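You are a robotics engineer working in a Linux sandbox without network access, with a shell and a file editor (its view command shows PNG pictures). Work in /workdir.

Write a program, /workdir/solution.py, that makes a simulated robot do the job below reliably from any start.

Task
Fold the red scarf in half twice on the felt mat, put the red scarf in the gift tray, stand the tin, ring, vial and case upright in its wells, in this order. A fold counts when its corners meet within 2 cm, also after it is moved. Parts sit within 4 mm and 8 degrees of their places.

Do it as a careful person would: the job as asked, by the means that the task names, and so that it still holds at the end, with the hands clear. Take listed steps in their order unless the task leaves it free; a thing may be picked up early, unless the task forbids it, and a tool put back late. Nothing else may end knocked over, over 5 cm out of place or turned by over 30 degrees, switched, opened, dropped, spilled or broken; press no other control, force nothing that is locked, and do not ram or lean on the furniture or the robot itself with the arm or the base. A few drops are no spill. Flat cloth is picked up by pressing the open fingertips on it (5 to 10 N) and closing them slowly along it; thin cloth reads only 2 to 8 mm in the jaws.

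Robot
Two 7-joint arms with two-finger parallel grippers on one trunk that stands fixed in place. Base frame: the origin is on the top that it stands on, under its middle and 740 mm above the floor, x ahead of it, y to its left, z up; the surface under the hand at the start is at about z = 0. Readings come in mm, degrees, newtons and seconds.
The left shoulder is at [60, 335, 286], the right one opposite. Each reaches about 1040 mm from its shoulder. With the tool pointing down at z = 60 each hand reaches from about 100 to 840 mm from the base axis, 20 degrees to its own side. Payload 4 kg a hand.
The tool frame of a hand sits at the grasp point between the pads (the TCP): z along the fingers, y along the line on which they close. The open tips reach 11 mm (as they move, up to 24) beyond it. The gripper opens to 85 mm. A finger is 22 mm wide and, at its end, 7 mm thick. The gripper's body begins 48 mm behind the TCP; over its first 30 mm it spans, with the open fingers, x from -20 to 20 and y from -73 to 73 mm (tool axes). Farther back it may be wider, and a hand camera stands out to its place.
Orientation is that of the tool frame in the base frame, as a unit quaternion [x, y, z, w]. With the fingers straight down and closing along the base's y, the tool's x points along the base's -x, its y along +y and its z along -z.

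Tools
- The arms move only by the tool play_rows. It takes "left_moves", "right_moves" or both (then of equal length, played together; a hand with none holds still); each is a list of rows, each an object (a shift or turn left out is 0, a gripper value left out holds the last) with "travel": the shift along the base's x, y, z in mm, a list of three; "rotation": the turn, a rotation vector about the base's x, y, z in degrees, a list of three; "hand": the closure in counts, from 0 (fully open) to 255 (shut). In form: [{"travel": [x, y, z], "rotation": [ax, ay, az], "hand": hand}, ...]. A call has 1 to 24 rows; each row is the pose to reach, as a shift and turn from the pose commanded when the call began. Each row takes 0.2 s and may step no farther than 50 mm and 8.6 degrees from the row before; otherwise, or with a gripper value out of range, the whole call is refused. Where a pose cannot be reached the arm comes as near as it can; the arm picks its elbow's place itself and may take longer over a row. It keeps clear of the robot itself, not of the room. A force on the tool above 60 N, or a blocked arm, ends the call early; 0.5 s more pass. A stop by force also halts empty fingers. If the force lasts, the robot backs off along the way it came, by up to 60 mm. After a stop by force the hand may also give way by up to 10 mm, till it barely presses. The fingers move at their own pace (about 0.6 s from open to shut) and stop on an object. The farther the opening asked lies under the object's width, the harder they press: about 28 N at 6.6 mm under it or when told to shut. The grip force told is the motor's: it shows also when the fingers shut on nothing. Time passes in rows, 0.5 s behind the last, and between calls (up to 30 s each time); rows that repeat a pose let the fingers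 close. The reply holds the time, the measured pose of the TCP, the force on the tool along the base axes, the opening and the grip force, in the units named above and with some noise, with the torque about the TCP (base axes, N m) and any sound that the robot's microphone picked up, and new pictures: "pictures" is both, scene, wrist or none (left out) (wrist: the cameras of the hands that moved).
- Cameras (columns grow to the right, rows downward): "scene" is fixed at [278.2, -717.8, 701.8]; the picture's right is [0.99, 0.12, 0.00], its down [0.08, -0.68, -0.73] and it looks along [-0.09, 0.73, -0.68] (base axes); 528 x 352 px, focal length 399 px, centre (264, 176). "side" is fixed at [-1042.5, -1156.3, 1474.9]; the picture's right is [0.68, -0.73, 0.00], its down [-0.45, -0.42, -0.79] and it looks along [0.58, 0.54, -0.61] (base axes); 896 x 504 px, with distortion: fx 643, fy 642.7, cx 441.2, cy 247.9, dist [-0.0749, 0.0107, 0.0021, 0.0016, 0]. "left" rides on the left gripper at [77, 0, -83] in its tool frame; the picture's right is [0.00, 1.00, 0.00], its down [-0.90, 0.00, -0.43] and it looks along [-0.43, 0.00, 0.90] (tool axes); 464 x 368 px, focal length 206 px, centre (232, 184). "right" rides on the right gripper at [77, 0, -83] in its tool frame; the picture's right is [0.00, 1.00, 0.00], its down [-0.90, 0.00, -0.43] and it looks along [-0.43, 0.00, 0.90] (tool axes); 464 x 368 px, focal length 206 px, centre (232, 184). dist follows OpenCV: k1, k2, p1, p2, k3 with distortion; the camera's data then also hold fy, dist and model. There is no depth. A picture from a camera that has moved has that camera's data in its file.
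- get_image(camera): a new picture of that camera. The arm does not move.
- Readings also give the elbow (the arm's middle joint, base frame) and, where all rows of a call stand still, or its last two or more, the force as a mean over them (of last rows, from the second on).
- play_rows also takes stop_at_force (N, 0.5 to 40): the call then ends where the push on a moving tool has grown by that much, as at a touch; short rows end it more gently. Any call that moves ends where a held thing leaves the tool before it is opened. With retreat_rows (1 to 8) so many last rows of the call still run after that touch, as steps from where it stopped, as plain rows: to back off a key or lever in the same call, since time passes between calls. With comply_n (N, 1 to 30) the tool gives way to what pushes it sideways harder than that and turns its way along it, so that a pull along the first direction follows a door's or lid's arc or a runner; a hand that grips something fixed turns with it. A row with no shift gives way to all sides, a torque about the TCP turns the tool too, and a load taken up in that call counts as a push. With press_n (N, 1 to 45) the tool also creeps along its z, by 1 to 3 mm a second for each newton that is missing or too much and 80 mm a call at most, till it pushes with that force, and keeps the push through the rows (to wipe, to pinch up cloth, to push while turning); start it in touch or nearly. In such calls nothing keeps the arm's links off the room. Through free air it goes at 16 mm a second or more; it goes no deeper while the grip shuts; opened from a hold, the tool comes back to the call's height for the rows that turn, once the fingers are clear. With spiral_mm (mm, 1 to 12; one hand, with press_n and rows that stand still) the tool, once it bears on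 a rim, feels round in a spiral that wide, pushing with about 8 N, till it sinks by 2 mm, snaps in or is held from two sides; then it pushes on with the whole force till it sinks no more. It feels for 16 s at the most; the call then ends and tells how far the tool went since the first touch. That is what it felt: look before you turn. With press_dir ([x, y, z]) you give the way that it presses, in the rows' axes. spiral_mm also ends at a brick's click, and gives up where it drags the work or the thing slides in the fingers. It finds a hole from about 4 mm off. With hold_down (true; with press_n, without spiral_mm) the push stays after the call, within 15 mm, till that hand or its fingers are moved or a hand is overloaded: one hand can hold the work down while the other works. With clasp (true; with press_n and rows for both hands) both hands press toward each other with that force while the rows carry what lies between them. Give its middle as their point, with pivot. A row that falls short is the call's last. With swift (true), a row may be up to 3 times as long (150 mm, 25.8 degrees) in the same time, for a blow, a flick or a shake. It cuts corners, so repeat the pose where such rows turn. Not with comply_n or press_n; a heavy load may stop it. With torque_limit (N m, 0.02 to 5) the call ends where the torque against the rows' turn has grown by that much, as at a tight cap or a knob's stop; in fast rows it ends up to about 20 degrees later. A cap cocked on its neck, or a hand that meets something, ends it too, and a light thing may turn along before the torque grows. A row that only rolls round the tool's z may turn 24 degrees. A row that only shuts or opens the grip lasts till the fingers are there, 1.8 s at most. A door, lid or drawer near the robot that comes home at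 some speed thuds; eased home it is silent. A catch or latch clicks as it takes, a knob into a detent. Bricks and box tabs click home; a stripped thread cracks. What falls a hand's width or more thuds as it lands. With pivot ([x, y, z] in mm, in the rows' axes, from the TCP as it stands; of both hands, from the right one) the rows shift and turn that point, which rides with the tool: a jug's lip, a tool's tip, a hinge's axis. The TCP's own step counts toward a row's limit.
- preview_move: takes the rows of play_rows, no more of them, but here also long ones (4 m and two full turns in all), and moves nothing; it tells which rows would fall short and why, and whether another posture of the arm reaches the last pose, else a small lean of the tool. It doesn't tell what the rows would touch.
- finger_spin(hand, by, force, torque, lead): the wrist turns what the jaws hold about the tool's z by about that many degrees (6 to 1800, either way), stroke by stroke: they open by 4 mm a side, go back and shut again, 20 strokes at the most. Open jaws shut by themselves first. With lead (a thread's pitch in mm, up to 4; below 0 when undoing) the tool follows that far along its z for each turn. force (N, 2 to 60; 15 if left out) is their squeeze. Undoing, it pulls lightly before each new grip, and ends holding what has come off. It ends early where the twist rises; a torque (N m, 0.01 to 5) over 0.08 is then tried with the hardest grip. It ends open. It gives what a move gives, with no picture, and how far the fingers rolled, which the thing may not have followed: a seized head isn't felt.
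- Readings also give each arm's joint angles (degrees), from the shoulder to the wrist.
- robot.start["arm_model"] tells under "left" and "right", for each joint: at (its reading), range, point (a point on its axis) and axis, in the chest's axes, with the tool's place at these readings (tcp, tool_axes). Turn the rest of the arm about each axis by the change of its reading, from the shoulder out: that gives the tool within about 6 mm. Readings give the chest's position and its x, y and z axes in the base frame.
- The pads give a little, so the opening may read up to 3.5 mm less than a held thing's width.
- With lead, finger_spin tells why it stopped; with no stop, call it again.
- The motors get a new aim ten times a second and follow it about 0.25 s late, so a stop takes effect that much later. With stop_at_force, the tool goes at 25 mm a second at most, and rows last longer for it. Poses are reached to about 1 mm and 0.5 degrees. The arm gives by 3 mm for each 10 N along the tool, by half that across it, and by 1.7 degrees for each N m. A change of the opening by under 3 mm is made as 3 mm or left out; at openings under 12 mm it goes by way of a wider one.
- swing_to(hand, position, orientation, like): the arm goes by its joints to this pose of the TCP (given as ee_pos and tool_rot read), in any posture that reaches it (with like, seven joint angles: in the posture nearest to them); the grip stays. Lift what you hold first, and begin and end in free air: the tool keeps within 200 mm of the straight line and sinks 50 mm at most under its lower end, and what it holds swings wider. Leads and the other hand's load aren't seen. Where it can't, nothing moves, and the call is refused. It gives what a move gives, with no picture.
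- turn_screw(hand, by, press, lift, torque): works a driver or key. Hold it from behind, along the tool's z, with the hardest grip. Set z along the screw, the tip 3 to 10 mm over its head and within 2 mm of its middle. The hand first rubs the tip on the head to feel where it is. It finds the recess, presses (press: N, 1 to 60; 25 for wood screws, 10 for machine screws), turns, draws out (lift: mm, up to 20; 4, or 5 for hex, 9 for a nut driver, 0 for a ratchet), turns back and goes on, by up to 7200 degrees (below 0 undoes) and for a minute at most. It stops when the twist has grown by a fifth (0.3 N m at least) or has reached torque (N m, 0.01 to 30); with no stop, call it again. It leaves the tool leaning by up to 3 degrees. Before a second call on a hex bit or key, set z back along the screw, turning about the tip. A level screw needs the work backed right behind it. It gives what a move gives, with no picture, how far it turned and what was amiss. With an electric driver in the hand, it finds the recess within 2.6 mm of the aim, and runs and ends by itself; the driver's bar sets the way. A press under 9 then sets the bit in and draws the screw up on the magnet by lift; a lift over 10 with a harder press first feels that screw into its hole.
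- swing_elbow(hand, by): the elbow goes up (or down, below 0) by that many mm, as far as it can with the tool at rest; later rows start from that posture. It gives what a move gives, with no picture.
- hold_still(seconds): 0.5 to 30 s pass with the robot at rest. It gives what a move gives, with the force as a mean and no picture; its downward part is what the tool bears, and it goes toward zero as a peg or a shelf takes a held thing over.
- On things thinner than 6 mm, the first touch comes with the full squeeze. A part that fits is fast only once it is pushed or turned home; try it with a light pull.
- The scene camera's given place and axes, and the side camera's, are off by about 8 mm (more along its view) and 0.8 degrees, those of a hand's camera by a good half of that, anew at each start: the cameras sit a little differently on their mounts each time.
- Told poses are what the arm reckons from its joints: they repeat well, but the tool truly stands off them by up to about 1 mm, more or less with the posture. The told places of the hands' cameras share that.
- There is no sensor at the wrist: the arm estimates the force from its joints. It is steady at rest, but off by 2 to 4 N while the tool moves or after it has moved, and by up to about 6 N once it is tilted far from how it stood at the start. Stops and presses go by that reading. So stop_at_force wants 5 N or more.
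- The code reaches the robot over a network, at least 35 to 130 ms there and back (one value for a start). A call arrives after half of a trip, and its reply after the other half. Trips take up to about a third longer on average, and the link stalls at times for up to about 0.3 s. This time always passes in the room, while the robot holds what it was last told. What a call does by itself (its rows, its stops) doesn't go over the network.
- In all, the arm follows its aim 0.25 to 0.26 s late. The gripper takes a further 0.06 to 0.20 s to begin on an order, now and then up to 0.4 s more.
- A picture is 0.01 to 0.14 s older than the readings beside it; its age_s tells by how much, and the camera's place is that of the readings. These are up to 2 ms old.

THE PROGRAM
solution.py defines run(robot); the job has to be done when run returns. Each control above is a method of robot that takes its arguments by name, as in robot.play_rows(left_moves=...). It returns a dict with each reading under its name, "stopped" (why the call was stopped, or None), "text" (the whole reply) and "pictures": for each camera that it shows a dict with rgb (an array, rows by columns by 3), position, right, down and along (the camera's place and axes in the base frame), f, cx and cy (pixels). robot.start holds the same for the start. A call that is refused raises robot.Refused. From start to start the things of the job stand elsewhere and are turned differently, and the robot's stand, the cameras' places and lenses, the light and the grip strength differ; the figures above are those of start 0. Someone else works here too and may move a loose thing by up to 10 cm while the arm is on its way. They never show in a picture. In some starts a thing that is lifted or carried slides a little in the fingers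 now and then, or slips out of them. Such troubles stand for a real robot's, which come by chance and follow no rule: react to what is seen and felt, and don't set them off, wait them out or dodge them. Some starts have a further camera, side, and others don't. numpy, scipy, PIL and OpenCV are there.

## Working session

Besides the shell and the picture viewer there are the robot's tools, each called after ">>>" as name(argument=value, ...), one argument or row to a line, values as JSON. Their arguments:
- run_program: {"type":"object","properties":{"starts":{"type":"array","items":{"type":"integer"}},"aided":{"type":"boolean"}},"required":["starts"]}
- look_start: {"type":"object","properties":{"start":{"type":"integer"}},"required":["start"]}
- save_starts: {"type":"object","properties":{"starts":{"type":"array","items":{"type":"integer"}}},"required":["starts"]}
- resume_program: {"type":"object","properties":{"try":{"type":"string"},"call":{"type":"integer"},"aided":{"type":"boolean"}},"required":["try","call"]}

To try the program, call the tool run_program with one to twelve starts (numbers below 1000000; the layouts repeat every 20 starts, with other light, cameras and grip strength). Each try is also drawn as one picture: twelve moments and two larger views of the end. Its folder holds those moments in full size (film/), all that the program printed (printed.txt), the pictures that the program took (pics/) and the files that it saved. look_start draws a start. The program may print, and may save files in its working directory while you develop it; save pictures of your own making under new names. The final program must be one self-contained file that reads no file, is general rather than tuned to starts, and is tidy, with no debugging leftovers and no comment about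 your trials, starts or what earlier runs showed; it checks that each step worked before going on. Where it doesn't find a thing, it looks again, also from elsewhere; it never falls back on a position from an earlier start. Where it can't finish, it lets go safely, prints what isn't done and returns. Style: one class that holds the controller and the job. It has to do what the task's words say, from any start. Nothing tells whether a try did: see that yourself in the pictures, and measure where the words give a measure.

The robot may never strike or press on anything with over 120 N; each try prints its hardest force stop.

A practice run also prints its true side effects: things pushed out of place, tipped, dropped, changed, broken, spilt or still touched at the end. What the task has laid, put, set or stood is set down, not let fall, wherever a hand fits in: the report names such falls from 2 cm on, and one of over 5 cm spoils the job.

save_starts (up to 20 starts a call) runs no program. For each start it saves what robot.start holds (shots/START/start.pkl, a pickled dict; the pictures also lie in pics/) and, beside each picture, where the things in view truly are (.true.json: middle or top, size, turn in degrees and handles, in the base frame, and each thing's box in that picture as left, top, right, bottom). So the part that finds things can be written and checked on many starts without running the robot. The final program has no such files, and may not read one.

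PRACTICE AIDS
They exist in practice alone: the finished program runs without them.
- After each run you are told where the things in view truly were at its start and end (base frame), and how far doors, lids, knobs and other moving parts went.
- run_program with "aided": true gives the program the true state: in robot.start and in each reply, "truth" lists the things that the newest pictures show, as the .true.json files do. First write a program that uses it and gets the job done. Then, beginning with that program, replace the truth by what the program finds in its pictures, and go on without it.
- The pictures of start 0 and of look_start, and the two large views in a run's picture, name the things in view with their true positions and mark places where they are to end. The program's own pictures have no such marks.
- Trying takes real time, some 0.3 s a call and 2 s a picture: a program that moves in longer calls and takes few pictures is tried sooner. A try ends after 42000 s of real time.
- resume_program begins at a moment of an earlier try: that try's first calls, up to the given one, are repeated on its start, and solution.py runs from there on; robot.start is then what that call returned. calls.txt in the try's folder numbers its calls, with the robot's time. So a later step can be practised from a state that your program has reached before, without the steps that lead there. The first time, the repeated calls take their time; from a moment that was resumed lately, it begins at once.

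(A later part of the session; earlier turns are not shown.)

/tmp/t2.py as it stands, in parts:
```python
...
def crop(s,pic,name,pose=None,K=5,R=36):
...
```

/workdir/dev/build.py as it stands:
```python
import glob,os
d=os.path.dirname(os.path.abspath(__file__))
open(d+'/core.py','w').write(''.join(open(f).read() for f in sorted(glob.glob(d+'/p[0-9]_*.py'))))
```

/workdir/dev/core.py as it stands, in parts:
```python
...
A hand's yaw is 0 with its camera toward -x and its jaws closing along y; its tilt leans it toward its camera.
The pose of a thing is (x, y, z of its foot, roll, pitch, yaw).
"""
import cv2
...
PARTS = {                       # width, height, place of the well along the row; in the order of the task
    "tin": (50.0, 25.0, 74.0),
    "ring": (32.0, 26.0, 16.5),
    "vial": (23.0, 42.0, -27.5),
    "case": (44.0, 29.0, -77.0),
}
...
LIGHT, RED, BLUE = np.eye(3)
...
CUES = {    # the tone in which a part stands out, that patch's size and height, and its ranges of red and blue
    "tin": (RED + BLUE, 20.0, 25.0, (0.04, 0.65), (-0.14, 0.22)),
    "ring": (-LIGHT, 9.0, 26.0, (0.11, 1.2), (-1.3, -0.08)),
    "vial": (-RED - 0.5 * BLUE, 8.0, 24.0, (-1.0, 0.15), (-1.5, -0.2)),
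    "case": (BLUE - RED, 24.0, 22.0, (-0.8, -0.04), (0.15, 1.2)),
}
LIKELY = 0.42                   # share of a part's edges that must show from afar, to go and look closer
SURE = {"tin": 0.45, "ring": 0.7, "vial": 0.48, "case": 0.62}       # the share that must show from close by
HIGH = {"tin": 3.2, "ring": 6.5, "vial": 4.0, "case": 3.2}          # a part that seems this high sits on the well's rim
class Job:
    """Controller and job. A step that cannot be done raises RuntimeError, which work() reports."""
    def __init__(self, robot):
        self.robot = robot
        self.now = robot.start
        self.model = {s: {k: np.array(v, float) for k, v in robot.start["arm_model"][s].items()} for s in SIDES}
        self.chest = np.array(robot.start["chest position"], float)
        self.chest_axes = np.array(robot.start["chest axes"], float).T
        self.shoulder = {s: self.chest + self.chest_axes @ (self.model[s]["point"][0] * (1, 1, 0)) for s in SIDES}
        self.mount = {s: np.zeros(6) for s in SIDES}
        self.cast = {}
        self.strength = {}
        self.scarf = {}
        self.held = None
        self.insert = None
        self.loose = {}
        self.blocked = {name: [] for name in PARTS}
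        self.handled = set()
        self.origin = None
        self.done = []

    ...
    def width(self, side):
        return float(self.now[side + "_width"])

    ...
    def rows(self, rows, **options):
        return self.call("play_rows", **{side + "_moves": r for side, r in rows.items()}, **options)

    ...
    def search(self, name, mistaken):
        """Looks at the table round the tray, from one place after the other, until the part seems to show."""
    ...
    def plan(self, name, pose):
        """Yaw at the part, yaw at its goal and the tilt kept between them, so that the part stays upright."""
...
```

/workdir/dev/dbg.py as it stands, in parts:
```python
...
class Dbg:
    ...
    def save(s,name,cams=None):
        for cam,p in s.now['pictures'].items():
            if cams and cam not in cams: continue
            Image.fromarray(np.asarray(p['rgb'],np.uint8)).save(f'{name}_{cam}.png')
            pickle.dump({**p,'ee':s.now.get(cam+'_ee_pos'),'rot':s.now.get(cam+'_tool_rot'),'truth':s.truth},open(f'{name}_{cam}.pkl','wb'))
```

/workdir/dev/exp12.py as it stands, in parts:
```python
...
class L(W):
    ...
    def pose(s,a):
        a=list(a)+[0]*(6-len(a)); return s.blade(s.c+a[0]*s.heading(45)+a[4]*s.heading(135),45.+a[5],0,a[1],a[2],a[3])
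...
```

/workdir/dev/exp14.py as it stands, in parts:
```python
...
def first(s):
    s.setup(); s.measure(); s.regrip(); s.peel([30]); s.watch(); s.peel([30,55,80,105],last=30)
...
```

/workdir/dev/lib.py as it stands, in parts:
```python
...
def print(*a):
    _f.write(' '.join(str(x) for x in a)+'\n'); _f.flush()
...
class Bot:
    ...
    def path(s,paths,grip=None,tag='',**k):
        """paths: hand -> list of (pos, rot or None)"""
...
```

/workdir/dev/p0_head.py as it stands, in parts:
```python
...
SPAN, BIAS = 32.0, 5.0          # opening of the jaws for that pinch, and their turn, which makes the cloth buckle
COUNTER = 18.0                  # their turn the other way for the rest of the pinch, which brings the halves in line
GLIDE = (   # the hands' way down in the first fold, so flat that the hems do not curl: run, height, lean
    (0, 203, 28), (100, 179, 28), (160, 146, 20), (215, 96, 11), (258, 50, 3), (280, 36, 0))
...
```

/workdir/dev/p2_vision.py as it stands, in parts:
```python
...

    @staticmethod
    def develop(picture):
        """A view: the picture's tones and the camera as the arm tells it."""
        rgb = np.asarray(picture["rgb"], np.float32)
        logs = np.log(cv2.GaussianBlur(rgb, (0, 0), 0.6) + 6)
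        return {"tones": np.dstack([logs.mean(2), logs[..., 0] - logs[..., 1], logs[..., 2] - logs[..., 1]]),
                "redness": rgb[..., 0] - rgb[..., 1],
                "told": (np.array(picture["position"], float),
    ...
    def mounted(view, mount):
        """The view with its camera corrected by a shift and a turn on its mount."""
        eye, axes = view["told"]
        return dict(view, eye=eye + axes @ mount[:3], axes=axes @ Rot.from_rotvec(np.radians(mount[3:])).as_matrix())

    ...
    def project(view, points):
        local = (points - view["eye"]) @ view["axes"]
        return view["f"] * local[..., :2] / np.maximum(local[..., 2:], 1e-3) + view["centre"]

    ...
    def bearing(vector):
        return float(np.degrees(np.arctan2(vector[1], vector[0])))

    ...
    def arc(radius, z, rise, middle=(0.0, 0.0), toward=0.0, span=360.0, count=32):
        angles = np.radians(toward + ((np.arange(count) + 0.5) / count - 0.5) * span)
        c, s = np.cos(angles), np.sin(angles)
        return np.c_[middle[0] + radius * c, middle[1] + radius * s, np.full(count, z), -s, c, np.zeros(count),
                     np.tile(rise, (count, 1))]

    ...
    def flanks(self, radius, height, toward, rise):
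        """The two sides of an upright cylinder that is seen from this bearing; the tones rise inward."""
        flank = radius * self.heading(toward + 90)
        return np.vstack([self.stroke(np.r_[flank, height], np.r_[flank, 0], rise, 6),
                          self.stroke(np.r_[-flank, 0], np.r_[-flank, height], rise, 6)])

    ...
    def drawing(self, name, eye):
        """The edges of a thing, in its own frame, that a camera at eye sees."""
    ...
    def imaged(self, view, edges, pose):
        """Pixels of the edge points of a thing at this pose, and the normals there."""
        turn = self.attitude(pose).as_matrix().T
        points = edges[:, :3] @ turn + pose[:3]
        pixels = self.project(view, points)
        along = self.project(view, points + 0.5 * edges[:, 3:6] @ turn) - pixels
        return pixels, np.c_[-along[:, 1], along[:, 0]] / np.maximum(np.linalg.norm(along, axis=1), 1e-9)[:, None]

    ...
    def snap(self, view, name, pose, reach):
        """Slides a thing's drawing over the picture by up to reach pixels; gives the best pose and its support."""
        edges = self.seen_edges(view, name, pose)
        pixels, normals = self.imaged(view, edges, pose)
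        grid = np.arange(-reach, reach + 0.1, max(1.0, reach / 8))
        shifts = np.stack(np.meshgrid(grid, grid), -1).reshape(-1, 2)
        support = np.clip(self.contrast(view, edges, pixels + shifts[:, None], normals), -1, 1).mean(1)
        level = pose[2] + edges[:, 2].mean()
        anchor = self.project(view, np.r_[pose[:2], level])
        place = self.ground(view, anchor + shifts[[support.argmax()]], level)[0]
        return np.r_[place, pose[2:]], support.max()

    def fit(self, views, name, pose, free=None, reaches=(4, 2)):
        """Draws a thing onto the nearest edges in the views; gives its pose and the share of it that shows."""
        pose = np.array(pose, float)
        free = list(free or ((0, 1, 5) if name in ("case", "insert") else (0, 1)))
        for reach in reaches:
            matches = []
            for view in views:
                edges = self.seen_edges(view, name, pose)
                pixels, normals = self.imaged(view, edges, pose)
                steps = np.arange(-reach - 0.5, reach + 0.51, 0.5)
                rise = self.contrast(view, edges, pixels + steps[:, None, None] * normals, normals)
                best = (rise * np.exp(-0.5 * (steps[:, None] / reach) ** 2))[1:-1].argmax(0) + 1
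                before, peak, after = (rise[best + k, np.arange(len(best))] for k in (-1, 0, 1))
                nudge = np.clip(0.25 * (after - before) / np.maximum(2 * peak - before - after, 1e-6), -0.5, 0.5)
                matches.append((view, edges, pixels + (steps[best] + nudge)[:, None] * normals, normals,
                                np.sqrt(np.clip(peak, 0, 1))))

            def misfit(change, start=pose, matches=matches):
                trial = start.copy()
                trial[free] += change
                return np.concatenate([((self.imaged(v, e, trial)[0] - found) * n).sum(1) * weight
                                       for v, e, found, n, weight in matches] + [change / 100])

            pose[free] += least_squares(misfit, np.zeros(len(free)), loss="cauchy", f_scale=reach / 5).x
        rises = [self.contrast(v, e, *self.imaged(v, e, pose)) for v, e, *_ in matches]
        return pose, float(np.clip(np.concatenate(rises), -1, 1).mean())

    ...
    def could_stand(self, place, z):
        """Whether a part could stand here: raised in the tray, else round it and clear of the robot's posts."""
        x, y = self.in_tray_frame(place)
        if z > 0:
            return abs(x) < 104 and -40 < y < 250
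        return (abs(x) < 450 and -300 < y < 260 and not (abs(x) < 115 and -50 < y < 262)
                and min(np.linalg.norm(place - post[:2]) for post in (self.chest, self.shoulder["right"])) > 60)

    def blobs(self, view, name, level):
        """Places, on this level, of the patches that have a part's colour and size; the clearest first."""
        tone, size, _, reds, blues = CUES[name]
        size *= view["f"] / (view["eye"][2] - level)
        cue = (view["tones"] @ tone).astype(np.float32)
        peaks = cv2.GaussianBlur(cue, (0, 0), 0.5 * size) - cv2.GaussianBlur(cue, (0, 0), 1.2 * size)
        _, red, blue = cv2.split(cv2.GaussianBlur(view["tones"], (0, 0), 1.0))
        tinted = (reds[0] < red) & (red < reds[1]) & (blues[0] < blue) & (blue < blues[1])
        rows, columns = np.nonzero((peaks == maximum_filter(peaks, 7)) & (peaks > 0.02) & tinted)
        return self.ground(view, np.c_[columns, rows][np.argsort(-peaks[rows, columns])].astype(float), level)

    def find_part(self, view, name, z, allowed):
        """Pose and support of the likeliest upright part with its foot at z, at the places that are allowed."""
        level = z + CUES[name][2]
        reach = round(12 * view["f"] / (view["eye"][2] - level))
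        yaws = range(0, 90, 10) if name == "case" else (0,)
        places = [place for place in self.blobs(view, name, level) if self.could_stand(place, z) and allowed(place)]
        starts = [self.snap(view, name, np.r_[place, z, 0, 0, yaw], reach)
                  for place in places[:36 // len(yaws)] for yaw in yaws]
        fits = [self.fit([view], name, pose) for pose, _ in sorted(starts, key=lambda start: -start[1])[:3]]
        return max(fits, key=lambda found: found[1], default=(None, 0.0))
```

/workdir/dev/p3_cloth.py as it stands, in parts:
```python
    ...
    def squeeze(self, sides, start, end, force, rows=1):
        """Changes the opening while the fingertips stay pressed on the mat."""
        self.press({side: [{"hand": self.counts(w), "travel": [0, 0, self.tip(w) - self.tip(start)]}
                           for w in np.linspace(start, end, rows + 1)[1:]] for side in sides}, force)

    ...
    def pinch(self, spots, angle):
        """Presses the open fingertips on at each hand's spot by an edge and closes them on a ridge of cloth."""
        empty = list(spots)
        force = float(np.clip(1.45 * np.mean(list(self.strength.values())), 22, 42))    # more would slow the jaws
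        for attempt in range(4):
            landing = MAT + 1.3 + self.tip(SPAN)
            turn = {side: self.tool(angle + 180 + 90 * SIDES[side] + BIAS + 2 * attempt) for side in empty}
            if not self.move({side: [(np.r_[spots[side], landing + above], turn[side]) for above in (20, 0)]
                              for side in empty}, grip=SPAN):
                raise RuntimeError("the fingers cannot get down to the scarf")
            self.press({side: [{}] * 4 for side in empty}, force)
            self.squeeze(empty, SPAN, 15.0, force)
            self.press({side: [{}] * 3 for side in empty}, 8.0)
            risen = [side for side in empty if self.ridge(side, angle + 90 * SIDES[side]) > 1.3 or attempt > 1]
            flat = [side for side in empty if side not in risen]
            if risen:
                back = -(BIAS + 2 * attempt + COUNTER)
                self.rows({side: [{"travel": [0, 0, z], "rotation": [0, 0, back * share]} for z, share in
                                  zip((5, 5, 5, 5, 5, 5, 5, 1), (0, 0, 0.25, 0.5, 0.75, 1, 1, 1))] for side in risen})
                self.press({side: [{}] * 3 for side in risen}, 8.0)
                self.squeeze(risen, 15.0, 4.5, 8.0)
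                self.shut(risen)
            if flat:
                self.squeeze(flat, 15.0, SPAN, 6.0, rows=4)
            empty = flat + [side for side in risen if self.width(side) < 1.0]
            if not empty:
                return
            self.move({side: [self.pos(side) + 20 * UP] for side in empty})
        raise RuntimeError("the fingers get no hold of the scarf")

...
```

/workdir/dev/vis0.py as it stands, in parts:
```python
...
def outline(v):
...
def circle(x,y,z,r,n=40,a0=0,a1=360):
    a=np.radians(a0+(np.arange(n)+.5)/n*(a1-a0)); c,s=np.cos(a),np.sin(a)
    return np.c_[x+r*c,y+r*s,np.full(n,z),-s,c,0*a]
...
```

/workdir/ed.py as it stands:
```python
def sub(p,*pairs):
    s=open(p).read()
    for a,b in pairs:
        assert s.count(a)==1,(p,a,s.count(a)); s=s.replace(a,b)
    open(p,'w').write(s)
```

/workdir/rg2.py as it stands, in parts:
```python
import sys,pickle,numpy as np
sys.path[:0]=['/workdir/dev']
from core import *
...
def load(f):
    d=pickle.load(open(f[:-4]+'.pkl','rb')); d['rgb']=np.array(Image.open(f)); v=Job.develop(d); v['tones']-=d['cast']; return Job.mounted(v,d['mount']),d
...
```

```bash
cd /workdir && python3 - <<'E'
import sys
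sys.path[:0]=['/workdir','/workdir/dev']
from ed import sub
sub('dev/p0_head.py',("""COUNTER = 18.0                  # their turn the other way for the rest of the pinch, which brings the halves in line
""",""))
sub('dev/p3_cloth.py',("""            flat = [side for side in empty if side not in risen]
            if risen:
                back = -(BIAS + 2 * attempt + COUNTER)
                self.rows({side: [{"travel": [0, 0, z], "rotation": [0, 0, back * share]} for z, share in
                                  zip((5, 5, 5, 5, 5, 5, 5, 1), (0, 0, 0.25, 0.5, 0.75, 1, 1, 1))] for side in risen})
""","""            if risen:       # the fingers come off and land anew, square to the hem, which brings the halves in line
                self.rows({side: [{"travel": [0, 0, 5]}] * 2 for side in risen})
                self.rows({side: [{"rotation": [0, 0, -BIAS]}] for side in risen})
"""),
("""            if flat:
                self.squeeze(flat, 15.0, SPAN, 6.0, rows=4)
            empty = flat + [side for side in risen if self.width(side) < 1.0]
            if not empty:
                return
""","""            empty = [side for side in empty if side not in risen or self.width(side) < 1.0]
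            if not empty:
                return
            for side in empty:      # what has been pushed together is drawn smooth again
                self.squeeze([side], self.width(side), SPAN, 6.0, rows=4)
"""))
E
python3 dev/build.py; python3 - <<'E'
import glob,re,json
n=0;tot=0
for f in sorted(glob.glob('/workdir/runs/*/log.txt')):
    t=open(f).read()
    if 'R wells' not in t or 'R in_hand' not in t: continue
    tot+=1
    last={}
    for m in re.finditer(r'\[(\d+) (\w+) [^\n]*',t):
        for x in re.finditer(r' (tin|ring|vial|case)(\[[^]]*\])y(-?\d+)t(\d+)',m.group(0)):
            last.setdefault(x.group(1),[]).append((int(m.group(1)),m.group(2),x.group(2),int(x.group(4))))
    for k,v in last.items():
        if v[-1][3]>30:
            i=[j for j,a in enumerate(v) if a[3]>30][0]
            print(f.split('/')[-2],k,v[i-1],v[i],v[-1])
    n+=len(re.findall(r'left the tool',t.split('R wells',1)[1]))
print(tot,n)
E
```

```text
057_start33 ring (110, 'carry', '[247,-630,67]', 0) (128, 'pick', '[201,-571,13]', 180) (136, 'seat', '[308,-486,21]', 180)
148_start60 tin (90, 'carry', '[80,-223,66]', 0) (91, 'carry', '[157,-216,15]', 177) (92, 'set_down', '[157,-218,13]', 180)
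148_start71 ring (114, 'in_hand', '[166,-580,56]', 0) (132, 'pick', '[120,-583,13]', 180) (185, 'seat', '[308,-486,21]', 180)
55 13
```

```bash
cd /workdir && python3 - <<'E'
import glob,re,json
for f in sorted(glob.glob('/workdir/runs/*/log.txt')):
    t=open(f).read()
    if 'R wells' not in t or 'R in_hand' not in t: continue
    cur=None; pos={}
    L=t.split('R wells',1)[1].split('\n')
    for i,l in enumerate(L):
        m=re.match(r'R plan (\w+)',l)
        if m: cur=m.group(1); plan=l
        if 'left the tool' in l:
            nxt=[x for k in L[i:i+25] for x in re.findall(r' '+cur+r'(\[[^]]*\]y-?\d+t\d+)',k)][:3]
            prv=[x for k in L[max(0,i-6):i] for x in re.findall(r' '+cur+r'(\[[^]]*\]y-?\d+t\d+)',k)][-1:]
            print(f.split('/')[-2],l[:16],plan[7:],re.search(r'row \d+',l).group(0),re.search(r' r\[[^]]*\]',l).group(0),prv,nxt)
E
for d in runs/209_* runs/219_* runs/226_*; do echo -n "$(basename $d | cut -c10-):$(wc -l < $d/calls.txt) "; done
```

```text
056_start9 [114 pick ] r3 t case [465,-745] [270,180,0] row 4  r[465.0,-745.5,75.0] ['[464,-745,15]y-92t0'] []
057_start24 [106 carry ] r2  ring [141,-638] [90,180,0] row 5  r[212.1,-600.5,86.6] ['[144,-638,67]y179t0'] ['[181,-622,13]y167t0', '[182,-623,58]y167t0']
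057_start24 [170 in_hand ] r case [487,-625] [251,180,9] row 1  r[487.5,-622.7,76.0] ['[488,-631,15]y164t0'] ['[488,-630,15]y163t0', '[488,-630,57]y163t0']
057_start33 [111 carry ] r3  ring [245,-629] [270,180,0] row 6  r[284.8,-567.3,86.1] ['[247,-630,67]y62t0'] ['[201,-571,13]y92t180', '[201,-570,56]y92t180']
109_start51 [133 pick ] r2 t ring [84,-556] [90,180,6] row 4  r[83.8,-558.0,78.1] ['[84,-556,13]y95t0'] ['[86,-556,15]y105t6', '[91,-557,13]y105t0', '[91,-557,58]y105t0']
109_start59 [88 carry ] r2 t tin [192,-636] [270,180,0] row 6  r[250.6,-601.0,74.6] ['[191,-637,57]y126t0'] ['[227,-617,13]y101t0', '[226,-616,48]y101t2', '[226,-616,47]y101t2']
109_start59 [153 carry ] r2  ring [419,-670] [270,180,0] row 4  r[376.9,-637.0,77.6] ['[418,-669,57]y155t0'] []
148_start60 [91 carry ] r2 t tin [82,-224] [270,180,30] row 7  r[110.4,-179.6,86.5] ['[80,-223,66]y-163t0'] ['[157,-216,15]y-38t177', '[157,-218,13]y-45t180']
148_start62 [93 carry ] r1 t tin [547,-532] [270,180,0] row 4  r[504.8,-486.3,83.8] ['[546,-534,67]y-56t0'] ['[525,-510,13]y-68t0', '[525,-511,57]y-68t0', '[525,-511,56]y-68t0']
148_start64 [123 in_hand ] r tin [566,-609] [240,180,0] row 1  r[565.2,-608.9,74.2] ['[565,-609,23]y146t6'] ['[597,-626,13]y155t0']
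148_start71 [115 carry ] r2  ring [165,-581] [270,180,0] row 4  r[212.8,-563.8,77.1] ['[166,-580,56]y93t0'] ['[120,-583,13]y95t180', '[120,-583,57]y95t180']
206_start160 [109 seat ] r14  tin [82,-226] [270,180,30] row 3  r[369.1,-185.6,41.9] ['[369,-185,25]y106t10'] ['[366,-186,25]y104t9', '[365,-187,21]y102t0']
206_start160 [124 pick ] r2 t ring [185,-312] [195,180,24] row 1  r[193.0,-308.0,35.3] [] ['[187,-310,13]y-1t1', '[187,-310,57]y-1t1', '[186,-310,57]y-1t1']
1000:184 1001:446 1002:181 1003:248 1004:201 1005:188 1006:190 1007:193 1008:182 1009:189 1012:194 1015:191 1020:193 1021:178 1022:188 1023:190 1024:188 1025:185 1026:183 1027:183 1028:187 1029:54 1030:186 1031:184 1032:187 1033:190 1034:207 1035:203 1036:191 1037:444 1038:282 1039:206 1040:191 1041:192 1042:190 1043:194 
```

```bash
cd /workdir && cat runs/226_start1037/pics/168_right.json | head -50 | tr -d '\n ' ; echo; python3 - <<'E'
import sys,json,numpy as np
sys.path[:0]=['/workdir/dev']
from core import *
from PIL import Image
for n,(u,v) in ((168,(233,97)),(156,(233,140)),(162,(32,140)),(172,(168,236))):
    d=json.load(open(f'runs/226_start1037/pics/{n:03d}_right.json')); rgb=np.array(Image.open(f'runs/226_start1037/pics/{n:03d}_right.png').convert('RGB'))
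    logs=np.log(rgb+6.); t=np.dstack([logs.mean(2),logs[...,0]-logs[...,1],logs[...,2]-logs[...,1]])
    print(n); print(np.round(t[v,u-28:u+29:4].T,2)); print(np.round(t[v-32:v+33:4,u].T,2))
E
```

```text
{"position":[109.7,-81.5,195.6],"right":[1.0,-0.0041,-0.0041],"down":[0.0002,-0.6908,0.723],"along":[-0.0057,-0.723,-0.6908],"f":206.0,"cx":232.0,"cy":184.0,"age_s":0.083}
168
[[ 5.14  5.13  5.02  4.19  4.24  4.37  4.49  4.55  4.51  4.54  4.55  4.52
   4.5   4.57  4.66]
 [ 0.22  0.24  0.27  0.61  0.59  0.53  0.5   0.46  0.51  0.53  0.52  0.52
   0.38  0.34  0.33]
 [-0.35 -0.35 -0.35 -0.61 -0.57 -0.65 -0.61 -0.56 -0.61 -0.64 -0.64 -0.65
  -0.44 -0.41 -0.38]]
[[ 4.5   4.36  4.09  3.86  3.62  3.31  4.37  4.5   4.55  4.56  4.57  4.57
   4.6   4.57  5.14  5.13  5.13]
 [ 0.36  0.35  0.33  0.47  0.41  0.57  0.55  0.49  0.46  0.47  0.47  0.49
   0.49  0.5   0.23  0.22  0.23]
 [-0.37 -0.41 -0.4  -0.45 -0.46 -0.84 -0.61 -0.58 -0.56 -0.57 -0.58 -0.55
  -0.55 -0.59 -0.36 -0.39 -0.39]]
156
[[ 4.8   4.51  4.32  4.41  4.38  4.27  4.09  4.23  4.32  4.45  4.53  4.49
   4.44  4.38  4.71]
 [ 0.31  0.42  0.59  0.55  0.53  0.56  0.6   0.59  0.57  0.54  0.5   0.53
   0.53  0.54  0.38]
 [-0.39 -0.47 -0.58 -0.62 -0.59 -0.51 -0.6  -0.64 -0.62 -0.64 -0.62 -0.63
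  -0.62 -0.66 -0.39]]
[[ 3.96  3.57  3.76  3.46  3.48  3.55  3.64  4.21  4.23  4.23  4.23  4.25
   4.29  4.33  4.31  4.3   5.1 ]
 [ 0.33  0.53  0.53  0.45  0.43  0.39  0.51  0.58  0.59  0.55  0.56  0.55
   0.56  0.54  0.52  0.52  0.25]
 [-0.31 -0.67 -0.61 -0.47 -0.37 -0.31 -0.5  -0.61 -0.64 -0.61 -0.65 -0.6
  -0.58 -0.52 -0.57 -0.51 -0.37]]
162
[[ 5.1   5.2   5.28  5.29  5.2   5.08  5.    4.9   4.76  4.48  4.44  4.28
   3.31  3.68  4.26]
 [ 0.33  0.26  0.21  0.21  0.28  0.33  0.38  0.43  0.48  0.56  0.57  0.56
   0.42  0.37  0.35]
 [-0.55 -0.57 -0.44 -0.4  -0.5  -0.61 -0.67 -0.71 -0.71 -0.77 -0.66 -0.64
  -0.59 -0.39 -0.32]]
[[ 5.29  5.27  5.23  5.06  4.48  3.66  4.05  4.77  4.9   4.86  4.92  4.94
   4.94  5.01  5.26  5.24  5.32]
 [ 0.19  0.21  0.2   0.25  0.32  0.43  0.6   0.46  0.43  0.43  0.41  0.4
   0.4   0.34  0.2   0.2   0.18]
 [-0.31 -0.32 -0.32 -0.32 -0.35 -0.44 -0.68 -0.73 -0.71 -0.75 -0.71 -0.7
  -0.71 -0.55 -0.33 -0.36 -0.32]]
172
[[ 3.81  3.82  5.2   5.22  5.23  5.18  4.5   4.36  4.31  5.03  5.15  5.2
   5.25  5.29  5.28]
 [ 0.2   0.24  0.2   0.21  0.2   0.21  0.51  0.57  0.5   0.27  0.23  0.2
   0.19  0.18  0.18]
 [-0.12 -0.2  -0.32 -0.36 -0.34 -0.33 -0.63 -0.66 -0.51 -0.39 -0.38 -0.36
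  -0.33 -0.31 -0.31]]
[[ 4.69  4.67  4.6   4.39  4.89  5.09  5.16  4.6   4.36  4.8   5.18  5.14
   5.25  5.22  5.22  5.26  5.21]
 [ 0.35  0.35  0.36  0.29  0.2   0.24  0.22  0.35  0.57  0.45  0.28  0.27
   0.19  0.2   0.21  0.19  0.21]
 [ 0.18  0.17  0.19  0.   -0.22 -0.35 -0.34 -0.37 -0.66 -0.69 -0.45 -0.47
  -0.35 -0.37 -0.36 -0.34 -0.38]]
```

```bash
cd /workdir && python3 - <<'E'
import sys
sys.path[:0]=['/workdir','/workdir/dev']
from ed import sub
sub('dev/p0_head.py',
("The pose of a thing is (x, y, z of its foot, roll, pitch, yaw).\n","""The pose of a thing is (x, y, z of its foot, roll, pitch, yaw). A part that lies on its side has a pitch of 90,
its top toward its yaw, and for its foot the point of the table under its middle.
"""),
("""LIKELY = 0.42 ""","""FALLEN = {  # for a part on its side: the tone that rises into it, the ends of that outline, the least turn that rights it
    "ring": ((RED - BLUE) / 0.22, (-13.0, 13.0), 60),
    "vial": (-(RED + 0.2 * LIGHT) / 0.15, (-21.0, 10.3), 80),
}
LIKELY = 0.42 """))
sub('dev/p1_motion.py')
sub('dev/p0_head.py',("        self.handled = set()\n","        self.gripped = {}\n        self.handled = set()\n"))
sub('dev/p2_vision.py',
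("""    @staticmethod
    def attitude(pose):
        return Rot.from_euler("zyx", pose[:2:-1], degrees=True)

    def seen_edges(self, view, name, pose):
        return self.drawing(name, self.attitude(pose).inv().apply(view["eye"] - pose[:3]))
""",'''    def outline(self, name, eye):
        """The outline of a round part that lies on its side."""
        radius, (rise, (low, high), _) = PARTS[name][0] / 2, FALLEN[name]
        middle = np.array([-radius, 0, (low + high) / 2])
        near = self.bearing(eye - middle)
        edges = np.vstack([self.flanks(radius, high - low, near, rise) + low * np.eye(9)[2],
                           self.arc(radius, low, rise, toward=near + 180 * (eye[2] < low), span=150, count=8),
                           self.arc(radius, high, rise, toward=near + 180 * (eye[2] > high), span=150, count=8)])
        edges[:, 0] -= radius
        edges[:, 6:] *= np.sign((np.cross(edges[:, :3] - eye, edges[:, 3:6]) * (middle - eye)).sum(1))[:, None]
        return edges

    @staticmethod
    def attitude(pose):
        return Rot.from_euler("ZYX", pose[:2:-1], degrees=True)

    def seen_edges(self, view, name, pose):
        eye = self.attitude(pose).inv().apply(view["eye"] - pose[:3])
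        return self.outline(name, eye) if pose[4] else self.drawing(name, eye)
'''),
("        level = pose[2] + edges[:, 2].mean()\n","        level = pose[2] + self.attitude(pose).apply(edges[:, :3].mean(0))[2]\n"),
("""(0, 1, 5) if name in ("case", "insert") else""","""(0, 1, 5) if name in ("case", "insert") or pose[4] else"""),
('''    def blobs(self, view, name, level):
        """Places, on this level, of the patches that have a part's colour and size; the clearest first."""
        tone, size, _, reds, blues = CUES[name]
''','''    def blobs(self, view, cue, level):
        """Places, on this level, of the patches that have a part's colour and size; the clearest first."""
        tone, size, _, reds, blues = cue
'''),
("""        cue = (view["tones"] @ tone).astype(np.float32)
        peaks = cv2.GaussianBlur(cue, (0, 0), 0.5 * size) - cv2.GaussianBlur(cue, (0, 0), 1.2 * size)
""","""        shade = (view["tones"] @ tone).astype(np.float32)
        peaks = cv2.GaussianBlur(shade, (0, 0), 0.5 * size) - cv2.GaussianBlur(shade, (0, 0), 1.2 * size)
"""),
('''    def find_part(self, view, name, z, allowed):
        """Pose and support of the likeliest upright part with its foot at z, at the places that are allowed."""
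        level = z + CUES[name][2]
        reach = round(12 * view["f"] / (view["eye"][2] - level))
        yaws = range(0, 90, 10) if name == "case" else (0,)
        places = [place for place in self.blobs(view, name, level) if self.could_stand(place, z) and allowed(place)]
        starts = [self.snap(view, name, np.r_[place, z, 0, 0, yaw], reach)
                  for place in places[:36 // len(yaws)] for yaw in yaws]
        fits = [self.fit([view], name, pose) for pose, _ in sorted(starts, key=lambda start: -start[1])[:3]]
        return max(fits, key=lambda found: found[1], default=(None, 0.0))
''','''    def match(self, view, name, z, pitch, allowed):
        """Pose and support of the likeliest part with this pitch and its foot at z, at the places that are allowed."""
        cue = CUES["fallen " + name if pitch else name]
        level = z + cue[2]
        reach = round(12 * view["f"] / (view["eye"][2] - level))
        yaws = range(0, 180, 15) if pitch else range(0, 90, 10) if name == "case" else (0,)
        places = [place for place in self.blobs(view, cue, level) if self.could_stand(place, z) and allowed(place)]
        starts = [self.snap(view, name, np.r_[place, z, 0, pitch, yaw], reach)
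                  for place in places[:36 // len(yaws)] for yaw in yaws]
        fits = [self.fit([view], name, pose) for pose, _ in sorted(starts, key=lambda start: -start[1])[:3]]
        return max(fits, key=lambda found: found[1], default=(None, 0.0))

    def find_part(self, view, name, z, allowed):
        """Pose and support of a part. A round one that has been in the fingers may have come to lie on its side."""
        found = self.match(view, name, z, 0, allowed)
        if found[1] < SURE[name] and z == 0 and name in FALLEN and name in self.gripped:
            return max(found, self.match(view, name, z, 90, allowed), key=lambda found: found[1])
        return found
'''))
sub('dev/p0_head.py',("""(-0.8, -0.04), (0.15, 1.2)),
""","""(-0.8, -0.04), (0.15, 1.2)),
    "fallen ring": (RED - BLUE, 18.0, 20.0, (0.25, 1.2), (-1.3, -0.3)),
    "fallen vial": (-RED - 0.5 * BLUE, 12.0, 15.0, (-1.0, 0.15), (-1.5, -0.2)),
"""))
E
python3 dev/build.py; cat > lie.py <<'E'
import sys,json,glob,numpy as np,time
sys.path[:0]=['/workdir/dev']
from core import *
from PIL import Image
J=Job.__new__(Job); J.done=['tin']; J.handled={'tin'}; J.gripped={'ring':0}; J.insert=np.array([293,-185,0,0,0,0.]); J.chest=np.array([0,0,286.]); J.shoulder={'right':np.array([60,-335,286.])}
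for f in sorted(glob.glob('runs/226_start1037/pics/*_right.json'))[25:62]:
    d=json.load(open(f)); d['rgb']=np.array(Image.open(f[:-4]+'png').convert('RGB')); v=Job.mounted(Job.develop(d),np.zeros(6))
    t=time.time(); a=J.match(v,'ring',0,0,lambda p:True); b=J.match(v,'ring',0,90,lambda p:True)
    p=J.project(v,np.array([116,-163,16.]))
    print(f[-14:-5],np.round(v['eye']),np.round(p),*[(np.round(x[0][[0,1,5]]) if x[0] is not None else None,round(x[1],2)) for x in (a,b)],round(time.time()-t,2))
E
python3 lie.py
```

```text
162_right [ 302. -108.  213.] [ 40. 144.] (array([ 175., -435.,    0.]), 0.46) (array([ 105., -161.,   82.]), 0.79) 0.67
165_right [ 379. -185.  214.] [214. 291.] (array([ 140., -162.,    0.]), 0.47) (array([ 115., -156.,   77.]), 0.8) 0.68
168_right [110. -82. 196.] [240. 101.] (array([ 152., -430.,    0.]), 0.5) (array([ 109., -161.,  159.]), 0.83) 0.68
172_right [ 489. -238.  413.] [170. 241.] (array([ 142., -162.,    0.]), 0.69) (array([ 112., -154.,   80.]), 0.75) 0.46
174_right [ 450. -254.  413.] [167. 229.] (array([ 195., -433.,    0.]), 0.65) (array([ 112., -154.,   76.]), 0.8) 0.46
176_right [ 630. -288.  414.] [173. 285.] (array([ 202., -433.,    0.]), 0.66) (array([ 112., -153.,   79.]), 0.69) 0.46
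178_right [413. -47. 413.] [191. 227.] (array([ 139., -152.,    0.]), 0.54) (array([ 110., -156.,   89.]), 0.87) 0.55
181_right [695. -96. 413.] [184. 298.] (array([ 204., -434.,    0.]), 0.62) (array([ 131., -155.,   94.]), 0.79) 0.48
183_right [192. -87. 205.] [206. 141.] (array([ 236., -426.,    0.]), 0.53) (array([ 113., -159.,  166.]), 0.8) 0.69
186_right [ 488. -238.  412.] [170. 241.] (array([ 143., -162.,    0.]), 0.69) (array([ 113., -153.,   75.]), 0.74) 0.44
188_right [ 450. -254.  413.] [168. 229.] (array([ 143., -164.,    0.]), 0.61) (array([ 113., -153.,   77.]), 0.81) 0.44
191_right [ 631. -288.  414.] [174. 284.] (array([ 205., -431.,    0.]), 0.67) (array([ 113., -152.,   78.]), 0.69) 0.35
193_right [413. -48. 413.] [193. 227.] (array([ 139., -153.,    0.]), 0.54) (array([ 110., -156.,   88.]), 0.84) 0.52
195_right [695. -96. 413.] [183. 299.] (array([ 201., -433.,    0.]), 0.61) (array([ 131., -153.,   92.]), 0.82) 0.45
197_right [ 252. -526.  206.] [198. 271.] (array([ 126., -184.,    0.]), 0.52) (array([ 123., -157.,   93.]), 0.92) 0.49
201_right [ 488. -238.  413.] [170. 241.] (array([ 143., -161.,    0.]), 0.73) (array([ 112., -154.,   80.]), 0.77) 0.47
203_right [ 450. -254.  414.] [168. 229.] (array([ 196., -434.,    0.]), 0.7) (array([ 113., -154.,   75.]), 0.8) 0.44
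205_right [ 631. -288.  412.] [173. 284.] (array([ 143., -160.,    0.]), 0.67) (array([ 112., -152.,   72.]), 0.71) 0.44
207_right [413. -47. 414.] [192. 227.] (array([ 139., -155.,    0.]), 0.55) (array([ 110., -156.,   87.]), 0.87) 0.53
210_right [695. -96. 414.] [185. 300.] (array([ 202., -433.,    0.]), 0.65) (array([ 130., -154.,   90.]), 0.85) 0.46
212_right [388. 130. 226.] [-14. 257.] (array([ 453., -193.,    0.]), 0.48) (array([570., -39.,  -3.]), 0.46) 0.61
215_right [ 489. -238.  413.] [169. 242.] (array([ 143., -162.,    0.]), 0.69) (array([ 112., -153.,   76.]), 0.79) 0.4
217_right [ 450. -254.  413.] [168. 229.] (array([ 195., -435.,    0.]), 0.63) (array([ 113., -153.,   77.]), 0.81) 0.45
219_right [ 631. -288.  413.] [173. 284.] (array([ 141., -160.,    0.]), 0.65) (array([ 112., -153.,   74.]), 0.7) 0.27
222_right [413. -48. 413.] [192. 227.] (array([ 139., -152.,    0.]), 0.54) (array([ 111., -156.,   88.]), 0.87) 0.44
224_right [695. -96. 413.] [184. 300.] (array([ 202., -433.,    0.]), 0.65) (array([ 130., -154.,   93.]), 0.78) 0.44
226_right [410.  36. 226.] [ 13. 250.] (array([438.,  53.,   0.]), 0.42) (array([ 457., -239.,   16.]), 0.47) 0.5
229_right [ 489. -239.  412.] [171. 241.] (array([ 143., -161.,    0.]), 0.71) (array([ 113., -153.,   74.]), 0.77) 0.39
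231_right [ 450. -254.  414.] [167. 229.] (array([ 195., -434.,    0.]), 0.64) (array([ 113., -153.,   77.]), 0.81) 0.44
233_right [ 630. -288.  413.] [174. 284.] (array([ 202., -432.,    0.]), 0.67) (array([ 112., -153.,   73.]), 0.69) 0.45
236_right [413. -47. 413.] [191. 226.] (array([ 139., -150.,    0.]), 0.51) (array([ 110., -156.,   88.]), 0.89) 0.41
238_right [695. -96. 414.] [184. 301.] (array([ 202., -434.,    0.]), 0.67) (array([ 129., -155.,   95.]), 0.79) 0.28
240_right [447. 109. 226.] [ 10. 287.] (array([ 444., -178.,    0.]), 0.57) (array([557., -85., 138.]), 0.48) 0.53
243_right [ 489. -239.  412.] [170. 241.] (array([ 143., -162.,    0.]), 0.69) (array([ 112., -153.,   77.]), 0.79) 0.38
245_right [ 450. -254.  413.] [167. 229.] (array([ 196., -435.,    0.]), 0.63) (array([ 113., -153.,   73.]), 0.81) 0.33
248_right [ 631. -288.  413.] [174. 285.] (array([ 205., -431.,    0.]), 0.7) (array([ 112., -156.,   73.]), 0.66) 0.26
250_right [412. -46. 414.] [191. 227.] (array([ 138., -154.,    0.]), 0.55) (array([ 108., -156.,   87.]), 0.75) 0.26
```

```bash
cd /workdir && cat > lie2.py <<'E'
exec(open('lie.py').read().split('for f in')[0])
W=Image.new('RGB',(4*380,2*380))
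for k,n in enumerate((168,183,162,156)):
    f=f'runs/226_start1037/pics/{n}_right.json'
    d=json.load(open(f)); d['rgb']=np.array(Image.open(f[:-4]+'png').convert('RGB')); v=Job.mounted(Job.develop(d),np.zeros(6))
    b=J.match(v,'ring',0,90,lambda p:True)
    S=[J.snap(v,'ring',np.r_[b[0][:5],y],12) for y in range(0,180,15)]
    F=[J.fit([v],'ring',p) for p,_ in S]
    print(n,[round(s,2) for _,s in S]); print([(round(p[5]),round(s,2)) for p,s in F])
    for j,pose in enumerate((b[0],F[5][0])):
        px,nn=J.imaged(v,J.seen_edges(v,'ring',pose),pose); c=np.round(px.mean(0)).astype(int)-38
        im=np.array(Image.fromarray(d['rgb']).crop((*c,*(c+76))).resize((380,380),Image.LANCZOS))
        for p in px: cv2.circle(im,tuple(np.round((p-c+0.5)*5).astype(int).tolist()),2,(0,255,0),-1)
        W.paste(Image.fromarray(im),(380*k,380*j))
W.save('t1.png')
E
python3 lie2.py
```

```text
168 [np.float64(0.55), np.float64(0.42), np.float64(0.38), np.float64(0.45), np.float64(0.67), np.float64(0.72), np.float64(0.59), np.float64(0.43), np.float64(0.4), np.float64(0.42), np.float64(0.66), np.float64(0.81)]
[(-10, 0.71), (6, 0.46), (33, 0.36), (66, 0.73), (71, 0.72), (74, 0.7), (75, 0.63), (77, 0.73), (117, 0.38), (147, 0.54), (160, 0.84), (159, 0.82)]
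183 [np.float64(0.71), np.float64(0.6), np.float64(0.46), np.float64(0.56), np.float64(0.69), np.float64(0.81), np.float64(0.71), np.float64(0.54), np.float64(0.41), np.float64(0.44), np.float64(0.64), np.float64(0.79)]
[(-14, 0.8), (12, 0.64), (29, 0.46), (59, 0.61), (73, 0.78), (86, 0.79), (86, 0.8), (86, 0.79), (116, 0.4), (149, 0.57), (160, 0.71), (166, 0.78)]
162 [np.float64(0.64), np.float64(0.49), np.float64(0.37), np.float64(0.44), np.float64(0.48), np.float64(0.79), np.float64(0.59), np.float64(0.38), np.float64(0.39), np.float64(0.41), np.float64(0.38), np.float64(0.49)]
[(0, 0.59), (3, 0.61), (28, 0.38), (52, 0.42), (82, 0.8), (81, 0.79), (82, 0.79), (86, 0.65), (119, 0.37), (143, 0.43), (172, 0.5), (170, 0.41)]
156 [np.float64(0.38), np.float64(0.32), np.float64(0.38), np.float64(0.41), np.float64(0.49), np.float64(0.64), np.float64(0.48), np.float64(0.36), np.float64(0.32), np.float64(0.39), np.float64(0.43), np.float64(0.59)]
[(-1, 0.4), (14, 0.33), (30, 0.38), (51, 0.45), (75, 0.6), (76, 0.67), (75, 0.65), (94, 0.44), (136, 0.32), (118, 0.32), (159, 0.55), (162, 0.59)]
```

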